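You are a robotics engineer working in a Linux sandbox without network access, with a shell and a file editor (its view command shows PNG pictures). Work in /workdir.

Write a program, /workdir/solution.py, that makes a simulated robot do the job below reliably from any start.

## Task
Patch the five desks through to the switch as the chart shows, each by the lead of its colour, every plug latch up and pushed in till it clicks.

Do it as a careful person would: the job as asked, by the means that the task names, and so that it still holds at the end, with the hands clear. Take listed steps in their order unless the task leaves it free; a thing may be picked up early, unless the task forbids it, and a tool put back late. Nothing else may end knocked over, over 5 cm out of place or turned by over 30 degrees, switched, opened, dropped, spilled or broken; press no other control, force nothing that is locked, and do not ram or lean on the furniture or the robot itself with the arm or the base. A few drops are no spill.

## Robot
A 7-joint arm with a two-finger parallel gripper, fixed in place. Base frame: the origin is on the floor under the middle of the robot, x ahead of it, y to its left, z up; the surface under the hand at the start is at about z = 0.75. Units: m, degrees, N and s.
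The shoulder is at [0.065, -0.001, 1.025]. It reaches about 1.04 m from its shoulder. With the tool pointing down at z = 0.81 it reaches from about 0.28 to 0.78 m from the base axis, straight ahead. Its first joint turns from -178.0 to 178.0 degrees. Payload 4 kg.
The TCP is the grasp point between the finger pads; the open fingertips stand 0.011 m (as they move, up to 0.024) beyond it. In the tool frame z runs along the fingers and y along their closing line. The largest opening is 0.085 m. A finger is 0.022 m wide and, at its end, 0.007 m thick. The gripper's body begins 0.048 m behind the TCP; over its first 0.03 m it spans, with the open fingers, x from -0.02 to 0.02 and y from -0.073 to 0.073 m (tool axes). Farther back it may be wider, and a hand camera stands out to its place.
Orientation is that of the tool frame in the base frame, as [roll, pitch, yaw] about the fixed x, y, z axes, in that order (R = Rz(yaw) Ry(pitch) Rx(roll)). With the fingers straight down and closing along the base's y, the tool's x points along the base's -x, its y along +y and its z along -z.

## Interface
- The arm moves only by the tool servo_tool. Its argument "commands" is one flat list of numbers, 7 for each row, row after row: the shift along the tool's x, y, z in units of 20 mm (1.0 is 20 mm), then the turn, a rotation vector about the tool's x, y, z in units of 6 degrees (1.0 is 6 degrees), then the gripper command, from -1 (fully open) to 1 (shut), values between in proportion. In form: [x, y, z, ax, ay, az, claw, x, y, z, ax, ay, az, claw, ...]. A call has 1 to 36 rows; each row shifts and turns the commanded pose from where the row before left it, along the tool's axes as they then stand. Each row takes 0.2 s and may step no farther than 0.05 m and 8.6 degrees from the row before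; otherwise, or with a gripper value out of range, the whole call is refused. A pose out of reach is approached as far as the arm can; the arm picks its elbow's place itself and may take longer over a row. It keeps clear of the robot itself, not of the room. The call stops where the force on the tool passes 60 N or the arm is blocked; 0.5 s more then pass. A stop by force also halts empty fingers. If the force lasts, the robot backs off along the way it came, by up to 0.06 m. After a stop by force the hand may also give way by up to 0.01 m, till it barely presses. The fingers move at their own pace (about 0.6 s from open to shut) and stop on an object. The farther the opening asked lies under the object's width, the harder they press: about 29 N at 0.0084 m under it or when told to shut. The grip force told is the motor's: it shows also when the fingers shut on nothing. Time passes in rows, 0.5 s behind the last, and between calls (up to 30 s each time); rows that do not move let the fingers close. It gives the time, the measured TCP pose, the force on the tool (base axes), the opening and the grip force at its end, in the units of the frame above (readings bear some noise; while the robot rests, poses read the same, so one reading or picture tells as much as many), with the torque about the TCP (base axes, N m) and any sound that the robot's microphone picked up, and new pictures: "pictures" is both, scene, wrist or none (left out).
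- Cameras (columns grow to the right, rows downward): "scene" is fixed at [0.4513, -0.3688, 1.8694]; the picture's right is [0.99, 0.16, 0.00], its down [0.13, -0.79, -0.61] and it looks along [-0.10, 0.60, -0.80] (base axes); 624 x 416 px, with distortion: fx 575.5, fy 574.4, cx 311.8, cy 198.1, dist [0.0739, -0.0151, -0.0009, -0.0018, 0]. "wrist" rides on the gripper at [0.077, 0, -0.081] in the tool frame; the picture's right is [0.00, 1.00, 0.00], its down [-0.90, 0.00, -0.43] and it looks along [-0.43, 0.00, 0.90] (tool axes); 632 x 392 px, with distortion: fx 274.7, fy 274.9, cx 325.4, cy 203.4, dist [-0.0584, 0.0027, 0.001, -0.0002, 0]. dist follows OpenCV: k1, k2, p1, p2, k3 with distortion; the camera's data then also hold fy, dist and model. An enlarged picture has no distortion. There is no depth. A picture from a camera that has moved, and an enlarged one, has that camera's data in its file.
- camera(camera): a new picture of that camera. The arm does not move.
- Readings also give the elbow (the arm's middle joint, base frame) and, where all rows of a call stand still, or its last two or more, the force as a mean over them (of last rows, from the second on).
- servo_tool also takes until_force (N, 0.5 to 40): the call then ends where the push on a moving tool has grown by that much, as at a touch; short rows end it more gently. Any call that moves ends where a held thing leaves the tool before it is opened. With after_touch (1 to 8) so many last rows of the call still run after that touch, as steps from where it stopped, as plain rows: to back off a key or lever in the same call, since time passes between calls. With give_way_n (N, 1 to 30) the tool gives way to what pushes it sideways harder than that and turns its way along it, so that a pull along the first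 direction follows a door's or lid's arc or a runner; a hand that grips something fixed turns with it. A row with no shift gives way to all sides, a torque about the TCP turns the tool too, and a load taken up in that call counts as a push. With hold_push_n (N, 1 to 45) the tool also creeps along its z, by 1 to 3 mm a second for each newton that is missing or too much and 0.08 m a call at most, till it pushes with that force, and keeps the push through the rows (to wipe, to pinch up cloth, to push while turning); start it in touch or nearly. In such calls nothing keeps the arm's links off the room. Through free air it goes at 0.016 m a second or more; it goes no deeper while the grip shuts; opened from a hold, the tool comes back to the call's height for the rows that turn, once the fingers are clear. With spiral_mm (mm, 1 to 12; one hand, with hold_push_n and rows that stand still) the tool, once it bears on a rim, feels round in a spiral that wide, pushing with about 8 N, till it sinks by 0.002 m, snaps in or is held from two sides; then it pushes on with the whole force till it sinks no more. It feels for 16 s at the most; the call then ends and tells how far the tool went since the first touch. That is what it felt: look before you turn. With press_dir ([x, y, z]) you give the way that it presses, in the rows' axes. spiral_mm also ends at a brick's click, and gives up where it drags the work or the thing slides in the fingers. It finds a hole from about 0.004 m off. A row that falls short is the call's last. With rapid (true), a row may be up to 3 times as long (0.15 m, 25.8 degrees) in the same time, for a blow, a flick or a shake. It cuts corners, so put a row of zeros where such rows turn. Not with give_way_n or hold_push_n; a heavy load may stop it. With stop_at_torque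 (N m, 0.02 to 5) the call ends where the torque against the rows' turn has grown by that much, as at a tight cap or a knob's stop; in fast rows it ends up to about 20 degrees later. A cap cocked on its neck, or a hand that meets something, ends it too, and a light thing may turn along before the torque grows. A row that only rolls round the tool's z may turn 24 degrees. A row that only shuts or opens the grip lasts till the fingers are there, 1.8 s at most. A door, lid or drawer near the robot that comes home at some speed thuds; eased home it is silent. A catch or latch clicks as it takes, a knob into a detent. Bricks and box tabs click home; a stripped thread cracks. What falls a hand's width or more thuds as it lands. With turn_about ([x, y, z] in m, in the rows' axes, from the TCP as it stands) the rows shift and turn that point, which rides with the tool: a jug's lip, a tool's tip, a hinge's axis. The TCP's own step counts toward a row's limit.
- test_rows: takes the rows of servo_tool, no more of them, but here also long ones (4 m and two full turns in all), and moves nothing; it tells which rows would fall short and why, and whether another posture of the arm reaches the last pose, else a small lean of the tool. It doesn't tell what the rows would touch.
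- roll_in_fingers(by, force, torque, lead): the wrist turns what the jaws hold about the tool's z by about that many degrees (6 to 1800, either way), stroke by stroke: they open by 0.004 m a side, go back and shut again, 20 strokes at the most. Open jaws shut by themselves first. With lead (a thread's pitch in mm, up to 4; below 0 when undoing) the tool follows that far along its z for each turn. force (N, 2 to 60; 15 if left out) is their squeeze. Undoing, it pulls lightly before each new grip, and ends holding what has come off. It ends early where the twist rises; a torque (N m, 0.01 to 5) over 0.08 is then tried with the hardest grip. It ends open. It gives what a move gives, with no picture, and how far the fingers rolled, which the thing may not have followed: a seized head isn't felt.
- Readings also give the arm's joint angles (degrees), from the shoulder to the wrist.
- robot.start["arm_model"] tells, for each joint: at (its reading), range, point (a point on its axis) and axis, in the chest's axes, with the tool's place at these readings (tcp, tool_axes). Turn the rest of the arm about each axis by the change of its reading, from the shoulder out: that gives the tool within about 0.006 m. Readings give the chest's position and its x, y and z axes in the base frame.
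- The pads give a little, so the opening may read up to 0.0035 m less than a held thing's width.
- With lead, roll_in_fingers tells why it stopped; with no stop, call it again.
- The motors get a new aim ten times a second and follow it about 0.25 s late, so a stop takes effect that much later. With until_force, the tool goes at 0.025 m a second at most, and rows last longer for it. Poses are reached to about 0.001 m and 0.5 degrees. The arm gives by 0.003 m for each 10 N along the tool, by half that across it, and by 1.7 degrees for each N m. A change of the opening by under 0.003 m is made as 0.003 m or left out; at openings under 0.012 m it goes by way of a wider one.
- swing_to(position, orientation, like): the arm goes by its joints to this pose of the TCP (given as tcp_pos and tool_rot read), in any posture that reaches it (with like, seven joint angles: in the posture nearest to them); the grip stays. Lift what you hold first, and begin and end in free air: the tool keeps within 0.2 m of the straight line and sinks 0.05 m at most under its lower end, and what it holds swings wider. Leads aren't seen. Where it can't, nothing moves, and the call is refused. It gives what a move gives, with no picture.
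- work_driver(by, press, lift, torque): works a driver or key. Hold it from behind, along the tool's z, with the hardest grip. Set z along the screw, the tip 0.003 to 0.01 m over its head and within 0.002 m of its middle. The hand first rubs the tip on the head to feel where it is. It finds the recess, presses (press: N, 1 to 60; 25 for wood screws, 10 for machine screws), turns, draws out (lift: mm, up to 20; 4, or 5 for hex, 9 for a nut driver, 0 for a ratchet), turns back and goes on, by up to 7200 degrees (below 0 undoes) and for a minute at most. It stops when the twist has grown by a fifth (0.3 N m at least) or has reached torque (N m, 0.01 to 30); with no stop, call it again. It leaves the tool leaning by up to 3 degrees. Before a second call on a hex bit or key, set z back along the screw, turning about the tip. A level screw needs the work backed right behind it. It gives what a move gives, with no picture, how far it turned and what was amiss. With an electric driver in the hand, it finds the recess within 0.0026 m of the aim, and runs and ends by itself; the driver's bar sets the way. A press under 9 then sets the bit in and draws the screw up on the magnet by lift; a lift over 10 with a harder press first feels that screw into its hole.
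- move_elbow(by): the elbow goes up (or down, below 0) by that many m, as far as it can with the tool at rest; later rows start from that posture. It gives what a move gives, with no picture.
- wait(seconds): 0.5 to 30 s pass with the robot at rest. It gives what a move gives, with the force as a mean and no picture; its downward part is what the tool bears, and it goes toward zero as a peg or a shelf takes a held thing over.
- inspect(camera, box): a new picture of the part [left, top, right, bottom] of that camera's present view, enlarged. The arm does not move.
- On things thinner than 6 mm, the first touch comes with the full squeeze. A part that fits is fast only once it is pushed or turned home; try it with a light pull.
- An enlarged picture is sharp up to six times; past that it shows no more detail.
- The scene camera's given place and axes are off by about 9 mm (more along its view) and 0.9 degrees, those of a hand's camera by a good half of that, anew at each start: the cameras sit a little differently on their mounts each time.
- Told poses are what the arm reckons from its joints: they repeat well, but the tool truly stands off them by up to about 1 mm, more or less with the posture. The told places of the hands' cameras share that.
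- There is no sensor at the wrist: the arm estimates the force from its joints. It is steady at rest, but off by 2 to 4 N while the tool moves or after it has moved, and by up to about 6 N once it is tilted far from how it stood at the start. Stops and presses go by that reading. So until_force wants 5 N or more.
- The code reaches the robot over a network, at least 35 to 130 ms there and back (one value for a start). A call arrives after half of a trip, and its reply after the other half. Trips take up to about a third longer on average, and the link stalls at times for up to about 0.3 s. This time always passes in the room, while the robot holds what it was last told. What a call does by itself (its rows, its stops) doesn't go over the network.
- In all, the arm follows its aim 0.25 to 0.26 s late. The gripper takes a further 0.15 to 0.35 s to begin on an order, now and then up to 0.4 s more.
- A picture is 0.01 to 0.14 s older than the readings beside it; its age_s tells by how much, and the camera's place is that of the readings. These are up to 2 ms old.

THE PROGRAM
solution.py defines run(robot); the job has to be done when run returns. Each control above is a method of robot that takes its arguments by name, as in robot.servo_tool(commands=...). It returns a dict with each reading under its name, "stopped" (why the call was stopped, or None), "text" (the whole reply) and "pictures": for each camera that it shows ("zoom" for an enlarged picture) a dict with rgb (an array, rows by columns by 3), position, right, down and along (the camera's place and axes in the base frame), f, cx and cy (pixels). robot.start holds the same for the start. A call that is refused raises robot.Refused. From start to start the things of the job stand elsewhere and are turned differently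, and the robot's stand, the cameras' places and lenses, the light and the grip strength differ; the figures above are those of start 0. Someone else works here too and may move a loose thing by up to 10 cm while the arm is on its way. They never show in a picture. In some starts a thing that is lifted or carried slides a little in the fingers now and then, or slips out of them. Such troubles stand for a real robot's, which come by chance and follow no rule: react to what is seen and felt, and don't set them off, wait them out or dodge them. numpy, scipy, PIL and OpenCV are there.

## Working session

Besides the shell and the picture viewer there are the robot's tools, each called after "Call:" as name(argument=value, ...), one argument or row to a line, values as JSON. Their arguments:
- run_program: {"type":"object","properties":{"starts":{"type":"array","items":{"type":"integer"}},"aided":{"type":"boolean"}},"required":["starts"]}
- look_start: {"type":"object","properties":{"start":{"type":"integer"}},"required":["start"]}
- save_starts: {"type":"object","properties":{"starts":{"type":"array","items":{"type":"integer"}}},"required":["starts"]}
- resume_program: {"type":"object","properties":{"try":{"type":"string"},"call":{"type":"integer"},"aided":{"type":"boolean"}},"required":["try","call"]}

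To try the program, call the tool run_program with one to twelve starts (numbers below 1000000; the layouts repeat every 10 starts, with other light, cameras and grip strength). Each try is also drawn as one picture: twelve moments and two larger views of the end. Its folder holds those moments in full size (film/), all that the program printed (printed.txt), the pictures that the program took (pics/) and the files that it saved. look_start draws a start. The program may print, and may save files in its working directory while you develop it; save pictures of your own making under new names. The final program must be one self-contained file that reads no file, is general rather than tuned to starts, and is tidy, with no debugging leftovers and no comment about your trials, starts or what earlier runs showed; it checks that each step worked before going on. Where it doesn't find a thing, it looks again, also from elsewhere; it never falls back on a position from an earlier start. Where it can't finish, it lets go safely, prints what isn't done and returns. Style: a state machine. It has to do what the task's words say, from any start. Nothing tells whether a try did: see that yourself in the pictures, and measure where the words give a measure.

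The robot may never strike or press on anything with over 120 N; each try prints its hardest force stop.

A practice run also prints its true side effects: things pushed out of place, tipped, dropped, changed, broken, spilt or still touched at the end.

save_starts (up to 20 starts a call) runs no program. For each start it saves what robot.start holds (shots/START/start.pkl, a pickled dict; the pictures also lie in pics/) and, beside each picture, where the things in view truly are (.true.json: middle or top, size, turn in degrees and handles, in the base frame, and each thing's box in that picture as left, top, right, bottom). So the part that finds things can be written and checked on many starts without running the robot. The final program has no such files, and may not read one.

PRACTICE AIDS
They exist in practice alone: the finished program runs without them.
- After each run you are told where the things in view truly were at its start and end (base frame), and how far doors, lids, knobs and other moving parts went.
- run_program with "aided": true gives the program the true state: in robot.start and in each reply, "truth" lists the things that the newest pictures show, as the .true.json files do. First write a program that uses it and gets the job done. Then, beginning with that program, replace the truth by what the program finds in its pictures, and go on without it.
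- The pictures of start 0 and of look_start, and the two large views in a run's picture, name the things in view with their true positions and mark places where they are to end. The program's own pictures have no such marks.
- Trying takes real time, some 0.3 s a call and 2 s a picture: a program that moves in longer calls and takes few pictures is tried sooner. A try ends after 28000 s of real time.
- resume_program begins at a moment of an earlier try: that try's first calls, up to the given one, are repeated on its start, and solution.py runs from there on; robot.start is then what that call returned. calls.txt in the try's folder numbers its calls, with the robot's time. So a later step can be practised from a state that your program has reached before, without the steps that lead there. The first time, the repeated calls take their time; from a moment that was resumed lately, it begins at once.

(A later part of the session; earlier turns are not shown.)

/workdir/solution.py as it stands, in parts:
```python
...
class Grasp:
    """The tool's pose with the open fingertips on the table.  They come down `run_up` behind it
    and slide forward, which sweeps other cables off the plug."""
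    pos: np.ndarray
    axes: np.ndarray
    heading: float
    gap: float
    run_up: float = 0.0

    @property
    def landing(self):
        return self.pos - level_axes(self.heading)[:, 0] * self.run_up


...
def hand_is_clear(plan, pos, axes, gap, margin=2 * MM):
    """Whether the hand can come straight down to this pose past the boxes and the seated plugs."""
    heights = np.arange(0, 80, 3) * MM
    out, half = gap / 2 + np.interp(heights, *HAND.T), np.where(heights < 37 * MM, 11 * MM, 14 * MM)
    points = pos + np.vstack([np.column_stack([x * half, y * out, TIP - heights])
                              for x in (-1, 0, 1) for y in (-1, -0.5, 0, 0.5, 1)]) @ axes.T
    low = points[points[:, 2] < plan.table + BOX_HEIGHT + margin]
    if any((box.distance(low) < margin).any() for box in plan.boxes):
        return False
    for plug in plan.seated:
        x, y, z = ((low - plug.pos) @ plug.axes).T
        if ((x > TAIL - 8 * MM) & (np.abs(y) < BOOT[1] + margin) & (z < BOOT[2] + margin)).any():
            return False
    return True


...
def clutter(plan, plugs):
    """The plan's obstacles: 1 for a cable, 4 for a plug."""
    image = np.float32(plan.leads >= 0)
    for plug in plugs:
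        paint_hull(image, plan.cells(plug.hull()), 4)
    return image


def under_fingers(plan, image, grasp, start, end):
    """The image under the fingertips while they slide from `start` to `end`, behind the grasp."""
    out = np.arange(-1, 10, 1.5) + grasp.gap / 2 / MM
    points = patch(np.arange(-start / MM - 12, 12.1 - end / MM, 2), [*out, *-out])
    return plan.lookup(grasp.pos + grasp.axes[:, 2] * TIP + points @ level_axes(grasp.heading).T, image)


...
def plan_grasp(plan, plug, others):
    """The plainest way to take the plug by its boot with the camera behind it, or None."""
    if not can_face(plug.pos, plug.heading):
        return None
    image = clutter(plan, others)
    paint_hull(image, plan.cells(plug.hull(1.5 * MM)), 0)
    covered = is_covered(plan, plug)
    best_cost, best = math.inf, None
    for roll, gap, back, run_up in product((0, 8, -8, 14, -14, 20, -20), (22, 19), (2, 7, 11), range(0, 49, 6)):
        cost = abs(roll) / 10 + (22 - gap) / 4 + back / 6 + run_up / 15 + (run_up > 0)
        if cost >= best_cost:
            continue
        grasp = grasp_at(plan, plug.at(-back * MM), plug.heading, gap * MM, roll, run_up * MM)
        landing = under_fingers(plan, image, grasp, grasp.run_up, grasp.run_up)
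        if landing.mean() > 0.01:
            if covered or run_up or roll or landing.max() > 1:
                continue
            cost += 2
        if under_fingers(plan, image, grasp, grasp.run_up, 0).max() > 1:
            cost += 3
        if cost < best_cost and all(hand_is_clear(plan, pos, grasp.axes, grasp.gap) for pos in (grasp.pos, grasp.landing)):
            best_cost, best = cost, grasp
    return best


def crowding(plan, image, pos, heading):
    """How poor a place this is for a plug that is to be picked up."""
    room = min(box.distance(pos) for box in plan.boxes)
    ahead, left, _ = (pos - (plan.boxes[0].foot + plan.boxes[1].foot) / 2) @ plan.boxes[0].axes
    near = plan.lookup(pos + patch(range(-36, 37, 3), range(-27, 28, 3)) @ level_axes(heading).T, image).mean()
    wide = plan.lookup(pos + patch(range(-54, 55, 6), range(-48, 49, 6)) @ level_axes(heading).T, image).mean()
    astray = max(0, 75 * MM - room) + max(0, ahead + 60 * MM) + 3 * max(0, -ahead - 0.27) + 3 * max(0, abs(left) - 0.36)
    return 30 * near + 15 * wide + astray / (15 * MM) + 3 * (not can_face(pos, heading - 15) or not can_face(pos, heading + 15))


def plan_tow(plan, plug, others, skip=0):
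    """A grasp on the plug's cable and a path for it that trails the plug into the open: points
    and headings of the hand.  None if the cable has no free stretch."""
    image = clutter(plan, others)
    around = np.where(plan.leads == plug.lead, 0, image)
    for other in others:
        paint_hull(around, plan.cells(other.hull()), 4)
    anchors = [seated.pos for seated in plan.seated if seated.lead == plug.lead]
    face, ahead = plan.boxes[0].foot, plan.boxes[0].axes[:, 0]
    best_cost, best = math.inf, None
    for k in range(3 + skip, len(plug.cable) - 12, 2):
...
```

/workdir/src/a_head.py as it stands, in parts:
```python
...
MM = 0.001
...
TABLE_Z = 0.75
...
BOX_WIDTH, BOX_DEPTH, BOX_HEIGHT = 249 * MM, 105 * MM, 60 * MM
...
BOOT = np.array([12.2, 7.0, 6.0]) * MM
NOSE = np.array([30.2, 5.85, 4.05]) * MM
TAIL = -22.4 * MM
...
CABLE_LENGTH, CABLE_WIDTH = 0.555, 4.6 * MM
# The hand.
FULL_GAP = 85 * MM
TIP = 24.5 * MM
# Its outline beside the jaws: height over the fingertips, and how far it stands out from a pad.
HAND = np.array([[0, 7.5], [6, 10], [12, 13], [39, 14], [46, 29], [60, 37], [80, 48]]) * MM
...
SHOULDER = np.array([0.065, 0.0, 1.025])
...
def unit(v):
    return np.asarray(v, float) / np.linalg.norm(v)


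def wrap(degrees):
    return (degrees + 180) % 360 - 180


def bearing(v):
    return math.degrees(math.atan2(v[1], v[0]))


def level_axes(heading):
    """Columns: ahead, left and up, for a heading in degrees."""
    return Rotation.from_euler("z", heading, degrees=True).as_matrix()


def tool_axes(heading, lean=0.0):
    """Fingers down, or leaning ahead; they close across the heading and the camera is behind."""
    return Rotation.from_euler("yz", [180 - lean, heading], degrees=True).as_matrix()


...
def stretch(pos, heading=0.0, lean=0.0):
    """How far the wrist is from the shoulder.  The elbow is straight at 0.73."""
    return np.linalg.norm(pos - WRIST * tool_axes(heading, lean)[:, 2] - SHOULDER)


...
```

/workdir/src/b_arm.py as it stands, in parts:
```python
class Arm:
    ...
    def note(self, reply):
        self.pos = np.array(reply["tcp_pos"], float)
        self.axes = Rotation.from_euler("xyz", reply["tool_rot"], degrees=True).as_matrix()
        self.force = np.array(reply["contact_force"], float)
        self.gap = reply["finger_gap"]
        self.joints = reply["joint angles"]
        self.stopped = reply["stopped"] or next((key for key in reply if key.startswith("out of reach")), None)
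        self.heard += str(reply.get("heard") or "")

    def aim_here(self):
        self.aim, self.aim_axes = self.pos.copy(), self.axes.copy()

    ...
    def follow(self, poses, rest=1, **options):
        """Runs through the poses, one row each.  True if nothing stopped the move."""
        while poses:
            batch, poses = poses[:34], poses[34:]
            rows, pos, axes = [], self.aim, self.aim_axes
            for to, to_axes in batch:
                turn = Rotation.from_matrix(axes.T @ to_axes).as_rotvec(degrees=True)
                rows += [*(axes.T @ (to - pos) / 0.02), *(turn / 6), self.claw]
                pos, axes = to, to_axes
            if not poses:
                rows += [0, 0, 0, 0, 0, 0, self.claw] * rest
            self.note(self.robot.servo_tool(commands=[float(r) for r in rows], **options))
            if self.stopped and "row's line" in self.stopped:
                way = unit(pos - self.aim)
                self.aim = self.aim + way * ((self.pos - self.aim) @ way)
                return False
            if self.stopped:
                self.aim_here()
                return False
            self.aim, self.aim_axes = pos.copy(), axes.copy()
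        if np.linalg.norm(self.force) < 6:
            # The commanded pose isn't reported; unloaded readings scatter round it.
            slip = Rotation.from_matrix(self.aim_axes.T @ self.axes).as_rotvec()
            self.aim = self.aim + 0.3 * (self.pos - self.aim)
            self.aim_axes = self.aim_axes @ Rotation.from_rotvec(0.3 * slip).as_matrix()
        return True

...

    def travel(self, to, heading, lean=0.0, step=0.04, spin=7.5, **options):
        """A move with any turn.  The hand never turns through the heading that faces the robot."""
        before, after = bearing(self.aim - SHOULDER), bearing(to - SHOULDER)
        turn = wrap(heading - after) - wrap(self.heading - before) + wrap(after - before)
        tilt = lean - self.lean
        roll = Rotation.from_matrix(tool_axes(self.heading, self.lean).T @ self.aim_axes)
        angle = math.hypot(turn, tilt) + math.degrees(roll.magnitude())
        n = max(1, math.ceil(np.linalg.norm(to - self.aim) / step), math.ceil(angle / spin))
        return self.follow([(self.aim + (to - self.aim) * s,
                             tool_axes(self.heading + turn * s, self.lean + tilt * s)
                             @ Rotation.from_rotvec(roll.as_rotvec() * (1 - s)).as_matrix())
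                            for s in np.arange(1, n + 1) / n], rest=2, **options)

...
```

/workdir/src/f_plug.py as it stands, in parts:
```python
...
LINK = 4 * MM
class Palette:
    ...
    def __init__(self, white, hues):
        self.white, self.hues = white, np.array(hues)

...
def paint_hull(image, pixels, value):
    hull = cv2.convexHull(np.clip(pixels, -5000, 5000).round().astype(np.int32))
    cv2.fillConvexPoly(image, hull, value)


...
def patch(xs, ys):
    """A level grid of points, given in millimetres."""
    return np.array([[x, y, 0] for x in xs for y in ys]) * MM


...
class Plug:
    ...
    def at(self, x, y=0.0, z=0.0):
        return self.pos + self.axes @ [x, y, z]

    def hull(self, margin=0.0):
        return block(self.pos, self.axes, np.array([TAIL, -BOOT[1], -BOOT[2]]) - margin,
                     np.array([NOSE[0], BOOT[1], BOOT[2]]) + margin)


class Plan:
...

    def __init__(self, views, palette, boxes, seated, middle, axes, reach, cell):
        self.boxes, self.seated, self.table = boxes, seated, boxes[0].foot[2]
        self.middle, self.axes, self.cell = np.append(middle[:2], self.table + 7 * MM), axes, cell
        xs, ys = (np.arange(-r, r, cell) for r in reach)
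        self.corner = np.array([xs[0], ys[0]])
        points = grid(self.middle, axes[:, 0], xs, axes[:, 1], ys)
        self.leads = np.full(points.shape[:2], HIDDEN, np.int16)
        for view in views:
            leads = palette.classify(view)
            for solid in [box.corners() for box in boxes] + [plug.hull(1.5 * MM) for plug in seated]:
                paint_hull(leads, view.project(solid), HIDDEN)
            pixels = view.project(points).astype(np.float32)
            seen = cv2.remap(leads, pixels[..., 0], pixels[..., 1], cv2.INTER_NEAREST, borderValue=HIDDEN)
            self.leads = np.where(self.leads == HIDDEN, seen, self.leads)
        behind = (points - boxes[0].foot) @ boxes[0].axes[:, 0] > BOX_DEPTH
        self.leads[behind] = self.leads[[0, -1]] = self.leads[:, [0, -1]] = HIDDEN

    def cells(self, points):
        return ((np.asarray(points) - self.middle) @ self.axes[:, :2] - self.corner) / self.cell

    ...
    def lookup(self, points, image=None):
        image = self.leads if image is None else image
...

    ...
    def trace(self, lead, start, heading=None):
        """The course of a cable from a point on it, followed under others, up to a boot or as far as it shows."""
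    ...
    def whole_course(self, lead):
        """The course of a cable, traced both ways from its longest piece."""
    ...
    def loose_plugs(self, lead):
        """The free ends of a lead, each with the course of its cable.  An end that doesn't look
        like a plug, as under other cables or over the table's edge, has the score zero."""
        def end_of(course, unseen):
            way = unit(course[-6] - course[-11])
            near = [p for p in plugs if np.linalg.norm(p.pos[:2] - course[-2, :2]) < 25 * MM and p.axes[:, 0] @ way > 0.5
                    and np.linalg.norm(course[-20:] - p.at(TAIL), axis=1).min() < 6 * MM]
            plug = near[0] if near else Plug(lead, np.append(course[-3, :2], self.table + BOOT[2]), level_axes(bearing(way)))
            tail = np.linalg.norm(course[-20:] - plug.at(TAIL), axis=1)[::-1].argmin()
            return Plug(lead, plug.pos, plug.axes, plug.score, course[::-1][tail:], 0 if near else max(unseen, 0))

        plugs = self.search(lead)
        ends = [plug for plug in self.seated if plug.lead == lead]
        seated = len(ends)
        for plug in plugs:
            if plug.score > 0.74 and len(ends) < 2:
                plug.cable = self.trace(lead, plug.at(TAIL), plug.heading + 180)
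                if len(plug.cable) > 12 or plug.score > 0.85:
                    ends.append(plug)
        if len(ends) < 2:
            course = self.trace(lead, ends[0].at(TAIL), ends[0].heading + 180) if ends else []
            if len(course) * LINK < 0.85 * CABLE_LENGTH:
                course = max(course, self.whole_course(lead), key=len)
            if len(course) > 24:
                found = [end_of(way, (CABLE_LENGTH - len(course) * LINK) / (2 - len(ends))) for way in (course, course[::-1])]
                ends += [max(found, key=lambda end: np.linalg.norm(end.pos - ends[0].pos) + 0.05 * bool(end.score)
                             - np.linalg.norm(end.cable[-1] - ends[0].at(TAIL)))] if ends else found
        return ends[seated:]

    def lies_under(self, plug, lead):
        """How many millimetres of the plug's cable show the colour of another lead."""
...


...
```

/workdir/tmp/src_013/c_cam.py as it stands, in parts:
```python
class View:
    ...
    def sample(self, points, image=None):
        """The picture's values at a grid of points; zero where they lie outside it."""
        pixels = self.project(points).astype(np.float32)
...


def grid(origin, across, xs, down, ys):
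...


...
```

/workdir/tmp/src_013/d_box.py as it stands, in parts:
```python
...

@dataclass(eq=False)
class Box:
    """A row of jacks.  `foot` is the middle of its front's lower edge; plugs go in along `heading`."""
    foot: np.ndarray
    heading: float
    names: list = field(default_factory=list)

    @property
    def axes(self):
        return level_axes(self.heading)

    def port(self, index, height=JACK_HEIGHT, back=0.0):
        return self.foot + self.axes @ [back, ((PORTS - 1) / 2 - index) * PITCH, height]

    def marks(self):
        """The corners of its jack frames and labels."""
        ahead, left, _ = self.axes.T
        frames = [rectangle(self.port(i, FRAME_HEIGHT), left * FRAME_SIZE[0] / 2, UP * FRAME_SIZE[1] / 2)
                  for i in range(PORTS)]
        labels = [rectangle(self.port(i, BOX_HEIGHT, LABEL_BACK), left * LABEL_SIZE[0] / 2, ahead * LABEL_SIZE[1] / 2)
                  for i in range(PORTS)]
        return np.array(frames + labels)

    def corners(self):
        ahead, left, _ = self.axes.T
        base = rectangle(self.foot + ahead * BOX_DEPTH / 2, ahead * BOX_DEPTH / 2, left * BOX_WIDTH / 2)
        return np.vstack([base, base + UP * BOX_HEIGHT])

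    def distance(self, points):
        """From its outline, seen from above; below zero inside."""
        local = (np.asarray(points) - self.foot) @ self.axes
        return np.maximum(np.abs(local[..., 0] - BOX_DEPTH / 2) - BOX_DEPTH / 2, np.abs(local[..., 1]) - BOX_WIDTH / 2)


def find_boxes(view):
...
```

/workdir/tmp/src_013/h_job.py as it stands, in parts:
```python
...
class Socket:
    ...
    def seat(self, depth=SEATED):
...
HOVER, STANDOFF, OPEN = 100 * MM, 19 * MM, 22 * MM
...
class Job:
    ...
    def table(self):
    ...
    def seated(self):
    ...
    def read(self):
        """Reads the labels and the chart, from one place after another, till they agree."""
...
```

View /workdir/tmp/a.png

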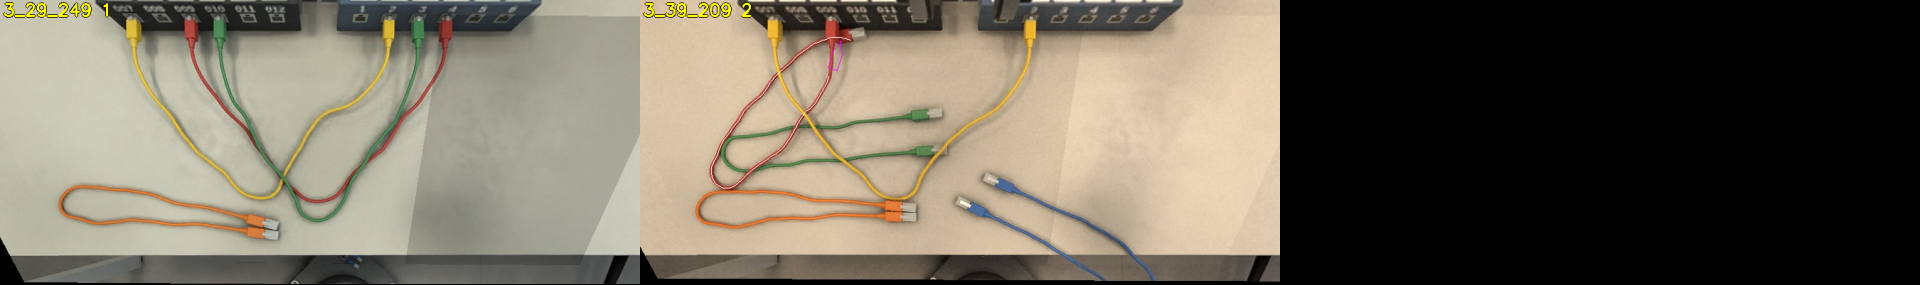

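```bash
cd /workdir && sed -n 60,149p src/d_box.py && grep -n "boxes" src/e_read.py && sed -n '/^def colour_of/,/^def read_chart/p' src/e_read.py
```

```text
    def marks(self):
        """The corners of its jack frames and labels."""
        ahead, left, _ = self.axes.T
        frames = [rectangle(self.port(i, FRAME_HEIGHT), left * FRAME_SIZE[0] / 2, UP * FRAME_SIZE[1] / 2)
                  for i in range(PORTS)]
        labels = [rectangle(self.port(i, BOX_HEIGHT, LABEL_BACK), left * LABEL_SIZE[0] / 2, ahead * LABEL_SIZE[1] / 2)
                  for i in range(PORTS)]
        return np.array(frames + labels)

    def corners(self):
        ahead, left, _ = self.axes.T
        base = rectangle(self.foot + ahead * BOX_DEPTH / 2, ahead * BOX_DEPTH / 2, left * BOX_WIDTH / 2)
        return np.vstack([base, base + UP * BOX_HEIGHT])

    def distance(self, points):
        """From its outline, seen from above; below zero inside."""
        local = (np.asarray(points) - self.foot) @ self.axes
        return np.maximum(np.abs(local[..., 0] - BOX_DEPTH / 2) - BOX_DEPTH / 2, np.abs(local[..., 1]) - BOX_WIDTH / 2)


def find_boxes(view):
    """Rows of six labels at the height of a box's lid."""
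    spots = []
    for quad in bright_quads(view):
        corners = view.on_level(quad, TABLE_Z + BOX_HEIGHT)
        sides = np.sort(np.linalg.norm(corners - np.roll(corners, 1, 0), axis=1))
        fits = np.abs(sides / np.repeat(LABEL_SIZE[::-1], 2) - 1).max() < 0.25
        if fits and all(np.linalg.norm(corners.mean(0) - s) > 10 * MM for s in spots):
            spots.append(corners.mean(0))
    boxes = []
    for a in spots:
        for b in spots:
            if abs(np.linalg.norm(b - a) / (PITCH * (PORTS - 1)) - 1) > 0.08 or np.cross(b - a, a)[2] < 0:
                continue
            gaps = np.linalg.norm(np.linspace(a, b, PORTS)[:, None] - np.array(spots), axis=2).min(1)
            if (gaps < 5 * MM).sum() >= PORTS - 1:
                heading = bearing(b - a) + 90
                boxes.append(Box((a + b) / 2 - level_axes(heading) @ [LABEL_BACK, 0, BOX_HEIGHT], heading))
    return boxes


def calibrate(views, boxes, mount):
    """Fits the camera's mount and the boxes' places to the frames and labels in the views; each view
    may also stand a little off its told pose.  Returns the mount, the boxes, the marks seen on each
    box and the typical miss in pixels."""
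    shared = 7 + 3 * len(boxes)

    def unpack(x):
        return [Box(np.array([*x[7 + 3 * k:9 + 3 * k], x[6]]), math.degrees(x[9 + 3 * k])) for k in range(len(boxes))]

    def predict(x):
        marks = np.concatenate([box.marks() for box in unpack(x)])
        for (view, _), own in zip(views, x[shared:].reshape(-1, 6)):
            view.remount(x[:6] + own)
        return [view.project(marks) for view, _ in views]

    def match(x, tolerance):
        pairs = []
        for k, ((view, quads), marks) in enumerate(zip(views, predict(x))):
            if not quads:
                continue
            seen = np.array([np.roll(q, r, 0) for quad in quads for q in (quad, quad[::-1]) for r in range(4)])
            for j, mark in enumerate(marks):
                size = np.linalg.norm(mark[0] - mark[2])
                shift = (seen - mark).mean(1, keepdims=True)
                shape = np.abs(seen - mark - shift).max((1, 2)) / size
                miss = np.linalg.norm(shift[:, 0], axis=1) / size + shape + 10 * (shape > 0.07)
                if miss.min() < tolerance:
                    pairs.append((k, j, seen[miss.argmin()]))
        return pairs

    def misses(x, pairs):
        marks = predict(x)
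        return np.concatenate([(marks[k][j] - quad).ravel() for k, j, quad in pairs] + [np.zeros(0)])

    def residuals(x, pairs):
        seen = misses(x, pairs)
        return np.concatenate([seen / (1 + seen ** 2) ** 0.25, (x - usual) / spread])

    places = [v for box in boxes for v in (*box.foot[:2], math.radians(box.heading))]
    usual = np.array([0] * 6 + [TABLE_Z] + places + [0] * 6 * len(views))
    spread = np.array([5 * MM] * 3 + [0.009] * 3 + [MM] + [0.1] * len(places) + ([0.5 * MM] * 3 + [0.0015] * 3) * len(views))
    x = np.concatenate([mount, usual[6:]])
    for tolerance in (0.5, 0.3, 0.15):
        pairs = match(x, tolerance)
        x = least_squares(residuals, x, args=(pairs,), x_scale=MM, max_nfev=12).x
    counts = Counter(j // (2 * PORTS) for _, j, _ in pairs)
    miss = np.median(np.abs(misses(x, pairs))) if pairs else math.inf
    return x[:6], unpack(x), [counts[k] for k in range(len(boxes))], miss
74:def chart_bars(view, white, boxes):
86:        way *= np.sign(view.axes[:, :2] @ way @ -boxes[0].axes[:, 1])
88:        behind = (view.on_level(middle, TABLE_Z + BOX_HEIGHT) - boxes[0].foot) @ boxes[0].axes[:, 0] > BOX_DEPTH
110:def read_chart(view, white, boxes):
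112:    bars = chart_bars(view, white, boxes)
118:def table_colour(view, boxes):
119:    """The bare table in front of the boxes serves as the neutral colour."""
120:    ahead, left, _ = boxes[0].axes.T
121:    points = grid((boxes[0].foot + boxes[1].foot) / 2, left, np.arange(-0.3, 0.3, 0.005), ahead, np.arange(-0.25, -0.05, 0.005))
def colour_of(rgb, white):
    """Hue in degrees, saturation and chroma, with `white` as the neutral."""
    hsv = cv2.cvtColor(np.float32(rgb / white), cv2.COLOR_RGB2HSV)
    return hsv[..., 0], hsv[..., 1], hsv[..., 1] * hsv[..., 2]


def colour_name(hue):
    names = {0: "red", 24: "orange", 50: "yellow", 135: "green", 220: "blue", 285: "purple"}
    return names[min(names, key=lambda h: abs(wrap(h - hue)))]


def chart_bars(view, white, boxes):
    """The leads drawn on the chart, top row first: the two ends in the picture, and the hue."""
    rgb = cv2.GaussianBlur(view.rgb, (0, 0), 1.0)
    hue, saturation, chroma = colour_of(rgb, white)
    parts, _ = ndimage.label((saturation > 0.35) & (chroma > 0.1))
    bars = []
    for k, window in enumerate(ndimage.find_objects(parts), 1):
        pixels = np.argwhere(parts[window] == k)[:, ::-1] + [window[1].start, window[0].start]
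        if len(pixels) < 250:
            continue
        middle = pixels.mean(0)
        way = np.linalg.eigh(np.cov(pixels.T))[1][:, 1]
        way *= np.sign(view.axes[:, :2] @ way @ -boxes[0].axes[:, 1])
        along, across = (pixels - middle) @ way, (pixels - middle) @ [-way[1], way[0]]
        behind = (view.on_level(middle, TABLE_Z + BOX_HEIGHT) - boxes[0].foot) @ boxes[0].axes[:, 0] > BOX_DEPTH
        ends = middle + np.outer([along.min(), along.max()], way)
        whole = (ends > 4).all() and (ends < np.array(parts.shape[::-1]) - 5).all()
        if behind and whole and np.ptp(along) > 5 * np.ptp(across):
            turns = np.exp(1j * np.radians(hue[pixels[:, 1], pixels[:, 0]]))
            bars.append((ends, math.degrees(np.angle(turns.mean())) % 360))
    if not bars:
        return []
    lengths = np.array([np.linalg.norm(ends[1] - ends[0]) for ends, _ in bars])
    bars = [bar for bar, length in zip(bars, lengths) if abs(length / np.median(lengths) - 1) < 0.2]
    return sorted(bars, key=lambda bar: -unit(view.rays(bar[0].mean(0)))[2])


def chart_patches(view, bars):
    """For each bar, the strips of the chart to its left and right."""
    flat = np.array([[x, 50 * row + 27] for row in range(len(bars)) for x in (160, 440)], np.float32)
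    warp, _ = cv2.findHomography(np.concatenate([ends for ends, _ in bars]).astype(np.float32), flat)
    sheet = cv2.warpPerspective(view.rgb, warp, (600, 50 * len(bars)), borderMode=cv2.BORDER_REPLICATE)
    return [(sheet[50 * row + 2:50 * row + 48, 25:152], sheet[50 * row + 2:50 * row + 48, 448:555])
            for row in range(len(bars))]


def read_chart(view, white, boxes):
```

```bash
cd /workdir && ls runs/013_start19 runs/013_start19/film | head -40; ls runs/013_start19/pics | head -5; python3 - <<'E'
def sub(f,a,b):
    s=open(f).read(); assert s.count(a)==1,(f,a,s.count(a)); open(f,'w').write(s.replace(a,b))
sub('src/d_box.py','''def find_boxes(view):''','''@dataclass
class Bench:
    """The left and the right box, and the depth of the table in front of them."""
    boxes: list
    depth: float = 0.3

    def __post_init__(self):
        self.middle = (self.boxes[0].foot + self.boxes[1].foot) / 2
        self.table, self.heading, self.axes = self.middle[2], self.boxes[0].heading, self.boxes[0].axes

    def spot(self, ahead, left=0.0, up=0.0):
        return self.middle + self.axes @ [ahead, left, up]

    def above(self, point, height):
        return np.append(point[:2], self.table + height)

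    def room(self, point):
        return min(box.distance(point) for box in self.boxes)

    def to_edge(self, points):
        """How far the points lie inside the table's front edge."""
        return (points - self.middle) @ self.axes[:, 0] + self.depth

    def survey_table(self, view):
        """Notes where the table ends in front.  Returns its colour, which serves as the neutral one."""
        fronts = np.arange(0.05, 0.45, 2 * MM)
        points = grid(self.middle, self.axes[:, 1], np.arange(-0.3, 0.3, 5 * MM), -self.axes[:, 0], fronts)
        colours = np.median(view.sample(points), 1)
        steps = np.abs(np.log((colours[3:] + 8) / (colours[:-3] + 8))).max(1)
        self.depth = fronts[np.argmax((steps > 0.2) & (fronts[:-3] > 0.2) | (fronts[:-3] > 0.43)) + 2]
        return np.median(colours[fronts < 0.25], 0)


def find_boxes(view):''')
s=open('src/e_read.py').read(); print(s[s.index('def table_colour'):])
E
```

```text
runs/013_start19:
cal.pkl
calls.txt
film
film.png
log00.pkl
log01.pkl
pics
printed.txt
solution.py
states.pkl

runs/013_start19/film:
00_0s.png
01_31s.png
02_57s.png
03_78s.png
04_99s.png
05_116s.png
06_147s.png
07_178s.png
08_213s.png
09_250s.png
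10_311s.png
11_351s.png
000_scene.json
000_scene.png
000_wrist.json
000_wrist.png
005_zoom.json
def table_colour(view, boxes):
    """The bare table in front of the boxes serves as the neutral colour."""
    ahead, left, _ = boxes[0].axes.T
    points = grid((boxes[0].foot + boxes[1].foot) / 2, left, np.arange(-0.3, 0.3, 0.005), ahead, np.arange(-0.25, -0.05, 0.005))
    return np.median(view.sample(points)[view.shows(points)], 0)
```

```bash
cd /workdir && python3 - <<'E'
def sub(f,a,b):
    s=open(f).read(); assert s.count(a)==1,(f,a,s.count(a)); open(f,'w').write(s.replace(a,b))
sub('src/d_box.py','colours = np.median(view.sample(points), 1)','colours = ndimage.median_filter(np.median(view.sample(points), 1), (9, 1))')
s=open('src/e_read.py').read(); open('src/e_read.py','w').write(s[:s.index('def table_colour')].rstrip('\n')+'\n')
f='src/b_arm.py'
sub(f,'''        self.stopped = reply["stopped"] or next((key for key in reply if key.startswith("out of reach")), None)
''','''        self.stopped = reply["stopped"]
        self.fell_short = any(key.startswith("out of reach") for key in reply)
''')
sub(f,'''            if self.stopped:
                self.aim_here()''','''            if self.stopped or self.fell_short:
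                self.aim_here()''')
sub(f,'''    def travel(self, to, heading, lean=0.0, step=0.04, spin=7.5, **options):
        """A move with any turn.  The hand never turns through the heading that faces the robot."""
        before, after = bearing(self.aim - SHOULDER), bearing(to - SHOULDER)
        turn = wrap(heading - after) - wrap(self.heading - before) + wrap(after - before)
        tilt = lean - self.lean
''','''    def turn_to(self, to, heading):
        """The turn to that pose which doesn't pass the heading that faces the robot."""
        before, after = bearing(self.aim - SHOULDER), bearing(to - SHOULDER)
        return wrap(heading - after) - wrap(self.heading - before) + wrap(after - before)

    def travel(self, to, heading, lean=0.0, step=0.04, spin=7.5, **options):
        """A move with any turn."""
        turn, tilt = self.turn_to(to, heading), lean - self.lean
''')
f='src/f_plug.py'
sub(f,'''    def __init__(self, views, palette, boxes, seated, middle, axes, reach, cell):
        self.boxes, self.seated, self.table = boxes, seated, boxes[0].foot[2]
        self.middle, self.axes, self.cell = np.append(middle[:2], self.table + 7 * MM), axes, cell
''','''    def __init__(self, views, palette, bench, seated, middle, axes, reach, cell):
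        self.bench, self.seated = bench, seated
        self.middle, self.axes, self.cell = bench.above(middle, 7 * MM), axes, cell
''')
sub(f,'for box in boxes] + [plug','for box in bench.boxes] + [plug')
sub(f,'(points - boxes[0].foot) @ boxes[0].axes[:, 0] > BOX_DEPTH','(points - bench.middle) @ bench.axes[:, 0] > BOX_DEPTH')
sub(f,'np.append(course[-3, :2], self.table + BOOT[2])','self.bench.above(course[-3], BOOT[2])')
s=open(f).read()
i,j=s.index('        if len(ends) < 2:\n            course'),s.index('        return ends[seated:]')
s=s[:i]+'''        if len(ends) < 2:
            course = self.trace(lead, ends[0].at(TAIL), ends[0].heading + 180) if ends else []
            whole = self.whole_course(lead) if len(course) * LINK < 0.85 * CABLE_LENGTH else []
            if len(whole) > len(course) + 10:
                backward = ends and np.linalg.norm(whole[-1] - ends[0].pos) < np.linalg.norm(whole[0] - ends[0].pos)
                course = whole[::-1] if backward else whole
            if len(course) > 24:
                unseen = (CABLE_LENGTH - len(course) * LINK) / (2 - len(ends))
                ends += [end_of(way, unseen) for way in (course, course[::-1])[:2 - len(ends)]]
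'''+s[j:]
open(f,'w').write(s)
E
cat > src/g_grasp.py <<'E'
@dataclass
class Grasp:
    """The tool's pose with the open fingertips on the table.  They come down `run_up` behind it
    and slide forward, which sweeps other cables off the plug."""
    pos: np.ndarray
    axes: np.ndarray
    heading: float
    gap: float
    run_up: float = 0.0

    @property
    def landing(self):
        return self.pos - level_axes(self.heading)[:, 0] * self.run_up


def rolled_axes(heading, lean, roll):
    return Rotation.from_rotvec(level_axes(heading)[:, 0] * math.radians(roll)).as_matrix() @ tool_axes(heading, lean)


def grasp_at(bench, point, heading, gap, lean=0.0, roll=0.0, run_up=0.0):
    axes = rolled_axes(heading, lean, roll)
    tips = bench.above(point, np.abs(axes[2, :2]) @ [11 * MM, gap / 2 + 7 * MM])
    return Grasp(tips - axes[:, 2] * TIP, axes, heading, gap, run_up)


def hand_is_clear(plan, pos, axes, gap, margin=2 * MM):
    """Whether the hand can come straight down to this pose past the boxes and the seated plugs."""
    heights = np.arange(0, 80, 3) * MM
    out, half = gap / 2 + np.interp(heights, *HAND.T), np.where(heights < 37 * MM, 11 * MM, 14 * MM)
    points = pos + np.vstack([np.column_stack([x * half, y * out, TIP - heights])
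                              for x in (-1, 0, 1) for y in (-1, -0.5, 0, 0.5, 1)]) @ axes.T
    low = points[points[:, 2] < plan.bench.table + BOX_HEIGHT + margin]
    if any((box.distance(low) < margin).any() for box in plan.bench.boxes):
        return False
    for plug in plan.seated:
        x, y, z = ((low - plug.pos) @ plug.axes).T
        if ((x > TAIL - 8 * MM) & (np.abs(y) < BOOT[1] + margin) & (z < BOOT[2] + margin)).any():
            return False
    return True


def can_reach(point, heading):
    """Whether the hand can hover over this point of the table with that heading."""
    hover = np.append(point[:2], TABLE_Z + HOVER)
    return abs(wrap(heading - bearing(point - SHOULDER))) < 152 and 0.28 < stretch(hover) < 0.72


def clutter(plan, plugs):
    """The plan's obstacles: 1 for a cable, 4 for a plug."""
    image = np.float32(plan.leads >= 0)
    for plug in plugs:
        paint_hull(image, plan.cells(plug.hull()), 4)
    return image


def clutter_around(plan, plug, others, length):
    """The obstacles that stay when the plug is moved with that length of its cable."""
    moved = np.zeros(plan.leads.shape, np.uint8)
    course = np.vstack([plug.at(NOSE[0]), plug.cable[:round(length / LINK)]])
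    cv2.polylines(moved, [plan.cells(course).round().astype(np.int32)], False, 1, round(24 * MM / plan.cell))
    image = clutter(plan, others)
    return np.where(moved & (plan.leads == plug.lead) & (image < 4), 0, image)


def under_fingers(plan, image, grasp, start, end):
    """The image under the fingertips while they slide from `start` to `end`, behind the grasp."""
    out = np.arange(-1, 10, 1.5) + grasp.gap / 2 / MM
    points = patch(np.arange(-start / MM - 12, 12.1 - end / MM, 2), [*out, *-out])
    return plan.lookup(grasp.pos + grasp.axes[:, 2] * TIP + points @ level_axes(grasp.heading).T, image)


def is_covered(plan, plug):
    leads = plan.lookup(plug.pos + patch(range(-20, 31), (-3, 0, 3)) @ plug.axes.T)
    return ((leads >= 0) & (leads != plug.lead)).sum() > 5


def plan_grasp(plan, plug, others, lean):
    """The plainest way to take the plug by its boot with the camera behind it, or None."""
    if not can_reach(plug.pos, plug.heading):
        return None
    image = clutter(plan, others)
    paint_hull(image, plan.cells(plug.hull(1.5 * MM)), 0)
    covered = is_covered(plan, plug)
    best_cost, best = math.inf, None
    for roll, gap, back, run_up in product((0, 8, -8), (22, 19), (2, 7, 11), range(0, 49, 6)):
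        cost = abs(roll) / 4 + (22 - gap) / 4 + back / 6 + run_up / 15 + (run_up > 0)
        if cost >= best_cost:
            continue
        grasp = grasp_at(plan.bench, plug.at(-back * MM), plug.heading, gap * MM, lean, roll, run_up * MM)
        landing = under_fingers(plan, image, grasp, grasp.run_up, grasp.run_up)
        if landing.mean() > 0.01:
            if covered or run_up or roll or landing.max() > 1:
                continue
            cost += 2
        if under_fingers(plan, image, grasp, grasp.run_up, 0).max() > 1:
            cost += 3
        if cost < best_cost and all(hand_is_clear(plan, pos, grasp.axes, grasp.gap) and plan.bench.to_edge(pos) > 0
                                    for pos in (grasp.pos, grasp.landing)):
            best_cost, best = cost, grasp
    return best


def crowding(plan, image, pos, heading):
    """How poor a place this is for a plug that is to be picked up."""
    bench, axes = plan.bench, level_axes(heading)
    near = plan.lookup(pos + patch(range(-36, 37, 3), range(-27, 28, 3)) @ axes.T, image).mean()
    wide = plan.lookup(pos + patch(range(-54, 55, 6), range(-48, 49, 6)) @ axes.T, image).mean()
    ahead, left, _ = (pos - bench.middle) @ bench.axes
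    astray = max(0, 85 * MM - bench.room(pos)) + max(0, ahead + 60 * MM) + 3 * max(0, 50 * MM - bench.to_edge(pos), abs(left) - 0.4)
    grasp = grasp_at(bench, pos, heading, OPEN)
    awkward = not (can_reach(pos, heading - 15) and can_reach(pos, heading + 15) and hand_is_clear(plan, grasp.pos, grasp.axes, OPEN, 12 * MM))
    return 30 * near + 15 * wide + astray / (15 * MM) + 4 * awkward


def plan_tow(plan, plug, others, skip=0):
    """A grasp on the plug's cable and a path for it that trails the plug into the open: points
    and headings of the hand.  None if the cable has no free stretch."""
    bench, image = plan.bench, clutter(plan, others)
    anchors = [seated.at(TAIL) for seated in plan.seated if seated.lead == plug.lead]
    best_cost, best = math.inf, None
    for k in range(3 + skip, min(len(plug.cable) - 3, round(0.6 * CABLE_LENGTH / LINK)), 2):
        if k * LINK / (60 * MM) + 1 > best_cost:
            break
        spot, heading = plug.cable[k], bearing(plug.cable[k - 2] - plug.cable[k + 2])
        grasp = grasp_at(bench, spot, heading if can_reach(spot, heading) else heading + 180, 17 * MM)
        if (under_fingers(plan, image, grasp, 2 * MM, -2 * MM).mean() > 0.01 or bench.to_edge(spot) < 15 * MM
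                or not can_reach(spot, grasp.heading) or not hand_is_clear(plan, grasp.pos, grasp.axes, grasp.gap, 3 * MM)):
            continue
        around = clutter_around(plan, plug, others, k * LINK + 0.1)
        rod = plug.pos[:2] - spot[:2]
        length = np.linalg.norm(rod) + plug.unseen
        for angle in range(-100, 101, 20):
            way, hand, path = level_axes(heading + 180 + angle)[:, 0], grasp.pos, []
            trailer, turn = spot[:2] + unit(rod) * length, 0
            for n in range(1, 31):
                hand = hand + way * 10 * MM
                trailer = hand[:2] + unit(trailer - hand[:2]) * length
                turn += np.clip(wrap(bearing(trailer - hand[:2]) - bearing(rod) - turn), -7, 7)
                cost = k * LINK / (60 * MM) + n / 10 + abs(angle) / 150
                slack = [CABLE_LENGTH - k * LINK - plug.unseen - 50 * MM - np.linalg.norm(hand - anchor) for anchor in anchors]
                if (cost > best_cost or min(slack, default=1) < 0 and n > 1 and np.linalg.norm(hand - anchors[0]) > np.linalg.norm(path[-1][0] - anchors[0])
                        or bench.to_edge(hand) < 15 * MM or not can_reach(hand, grasp.heading + turn)
                        or not hand_is_clear(plan, hand, tool_axes(grasp.heading + turn), grasp.gap, 3 * MM)):
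                    break
                path.append((hand, grasp.heading + turn))
                if n >= 4 and n % 2 == 0:
                    trailing = plug.heading if length > 0.15 else bearing(rod)
                    cost += crowding(plan, around, bench.above(trailer, BOOT[2]), trailing + turn)
                    if cost < best_cost:
                        best_cost, best = cost, (grasp, list(path))
    return best


def finished_course(bench, seats):
    """Roughly where a lead comes to lie once both its plugs are in: a V that points at the robot."""
    tails = np.array([bench.above(seat.at(TAIL), BOOT[2]) for seat in seats])
    sag = 0.92 * math.sqrt(max(CABLE_LENGTH ** 2 - np.sum((tails[0] - tails[1]) ** 2), 0)) / 2
    knees, tip = tails - bench.axes[:, 0] * 0.2 * sag, tails.mean(0) - bench.axes[:, 0] * sag
    return np.vstack([np.linspace(a, b, 20) for tail, knee in zip(tails, knees) for a, b in ((tail, knee), (knee, tip))])


def hindrance(plan, plugs, seats, later):
    """How much it gets in the way of the plugs `later` to finish the lead of `plugs` before theirs.
    Worst is to lift a lead that lies under them, as that hauls them along."""
    course = finished_course(plan.bench, seats)
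    overhangs = any(plan.bench.to_edge(plug.cable).min(initial=1) < 0 for plug in later)
    cost = 10 * (max(plan.lies_under(plug, later[0].lead) for plug in plugs) > 2)
    for plug in later:
        cost += 2 * any(np.linalg.norm((plug.pos - seat.at(TAIL))[:2]) < 60 * MM for seat in seats)
        cost += (3 if overhangs else 1) * (np.linalg.norm(course - plug.pos, axis=1).min() < 28 * MM)
    return cost
E
python3 - <<'E'
def sub(f,a,b):
    s=open(f).read(); assert s.count(a)==1,(f,a,s.count(a)); open(f,'w').write(s.replace(a,b))
sub('/workdir/src/f_plug.py','return np.array([[x, y, 0] for x in xs for y in ys]) * MM','return np.stack(np.meshgrid(xs, ys, [0.0], indexing="ij"), -1).reshape(-1, 3) * MM')
sub('/workdir/src/a_head.py','''FULL_GAP = 85 * MM
TIP = 24.5 * MM
''','''FULL_GAP, OPEN = 85 * MM, 22 * MM
TIP, HOVER = 24.5 * MM, 100 * MM
''')
E
```

```text
(no output)
```

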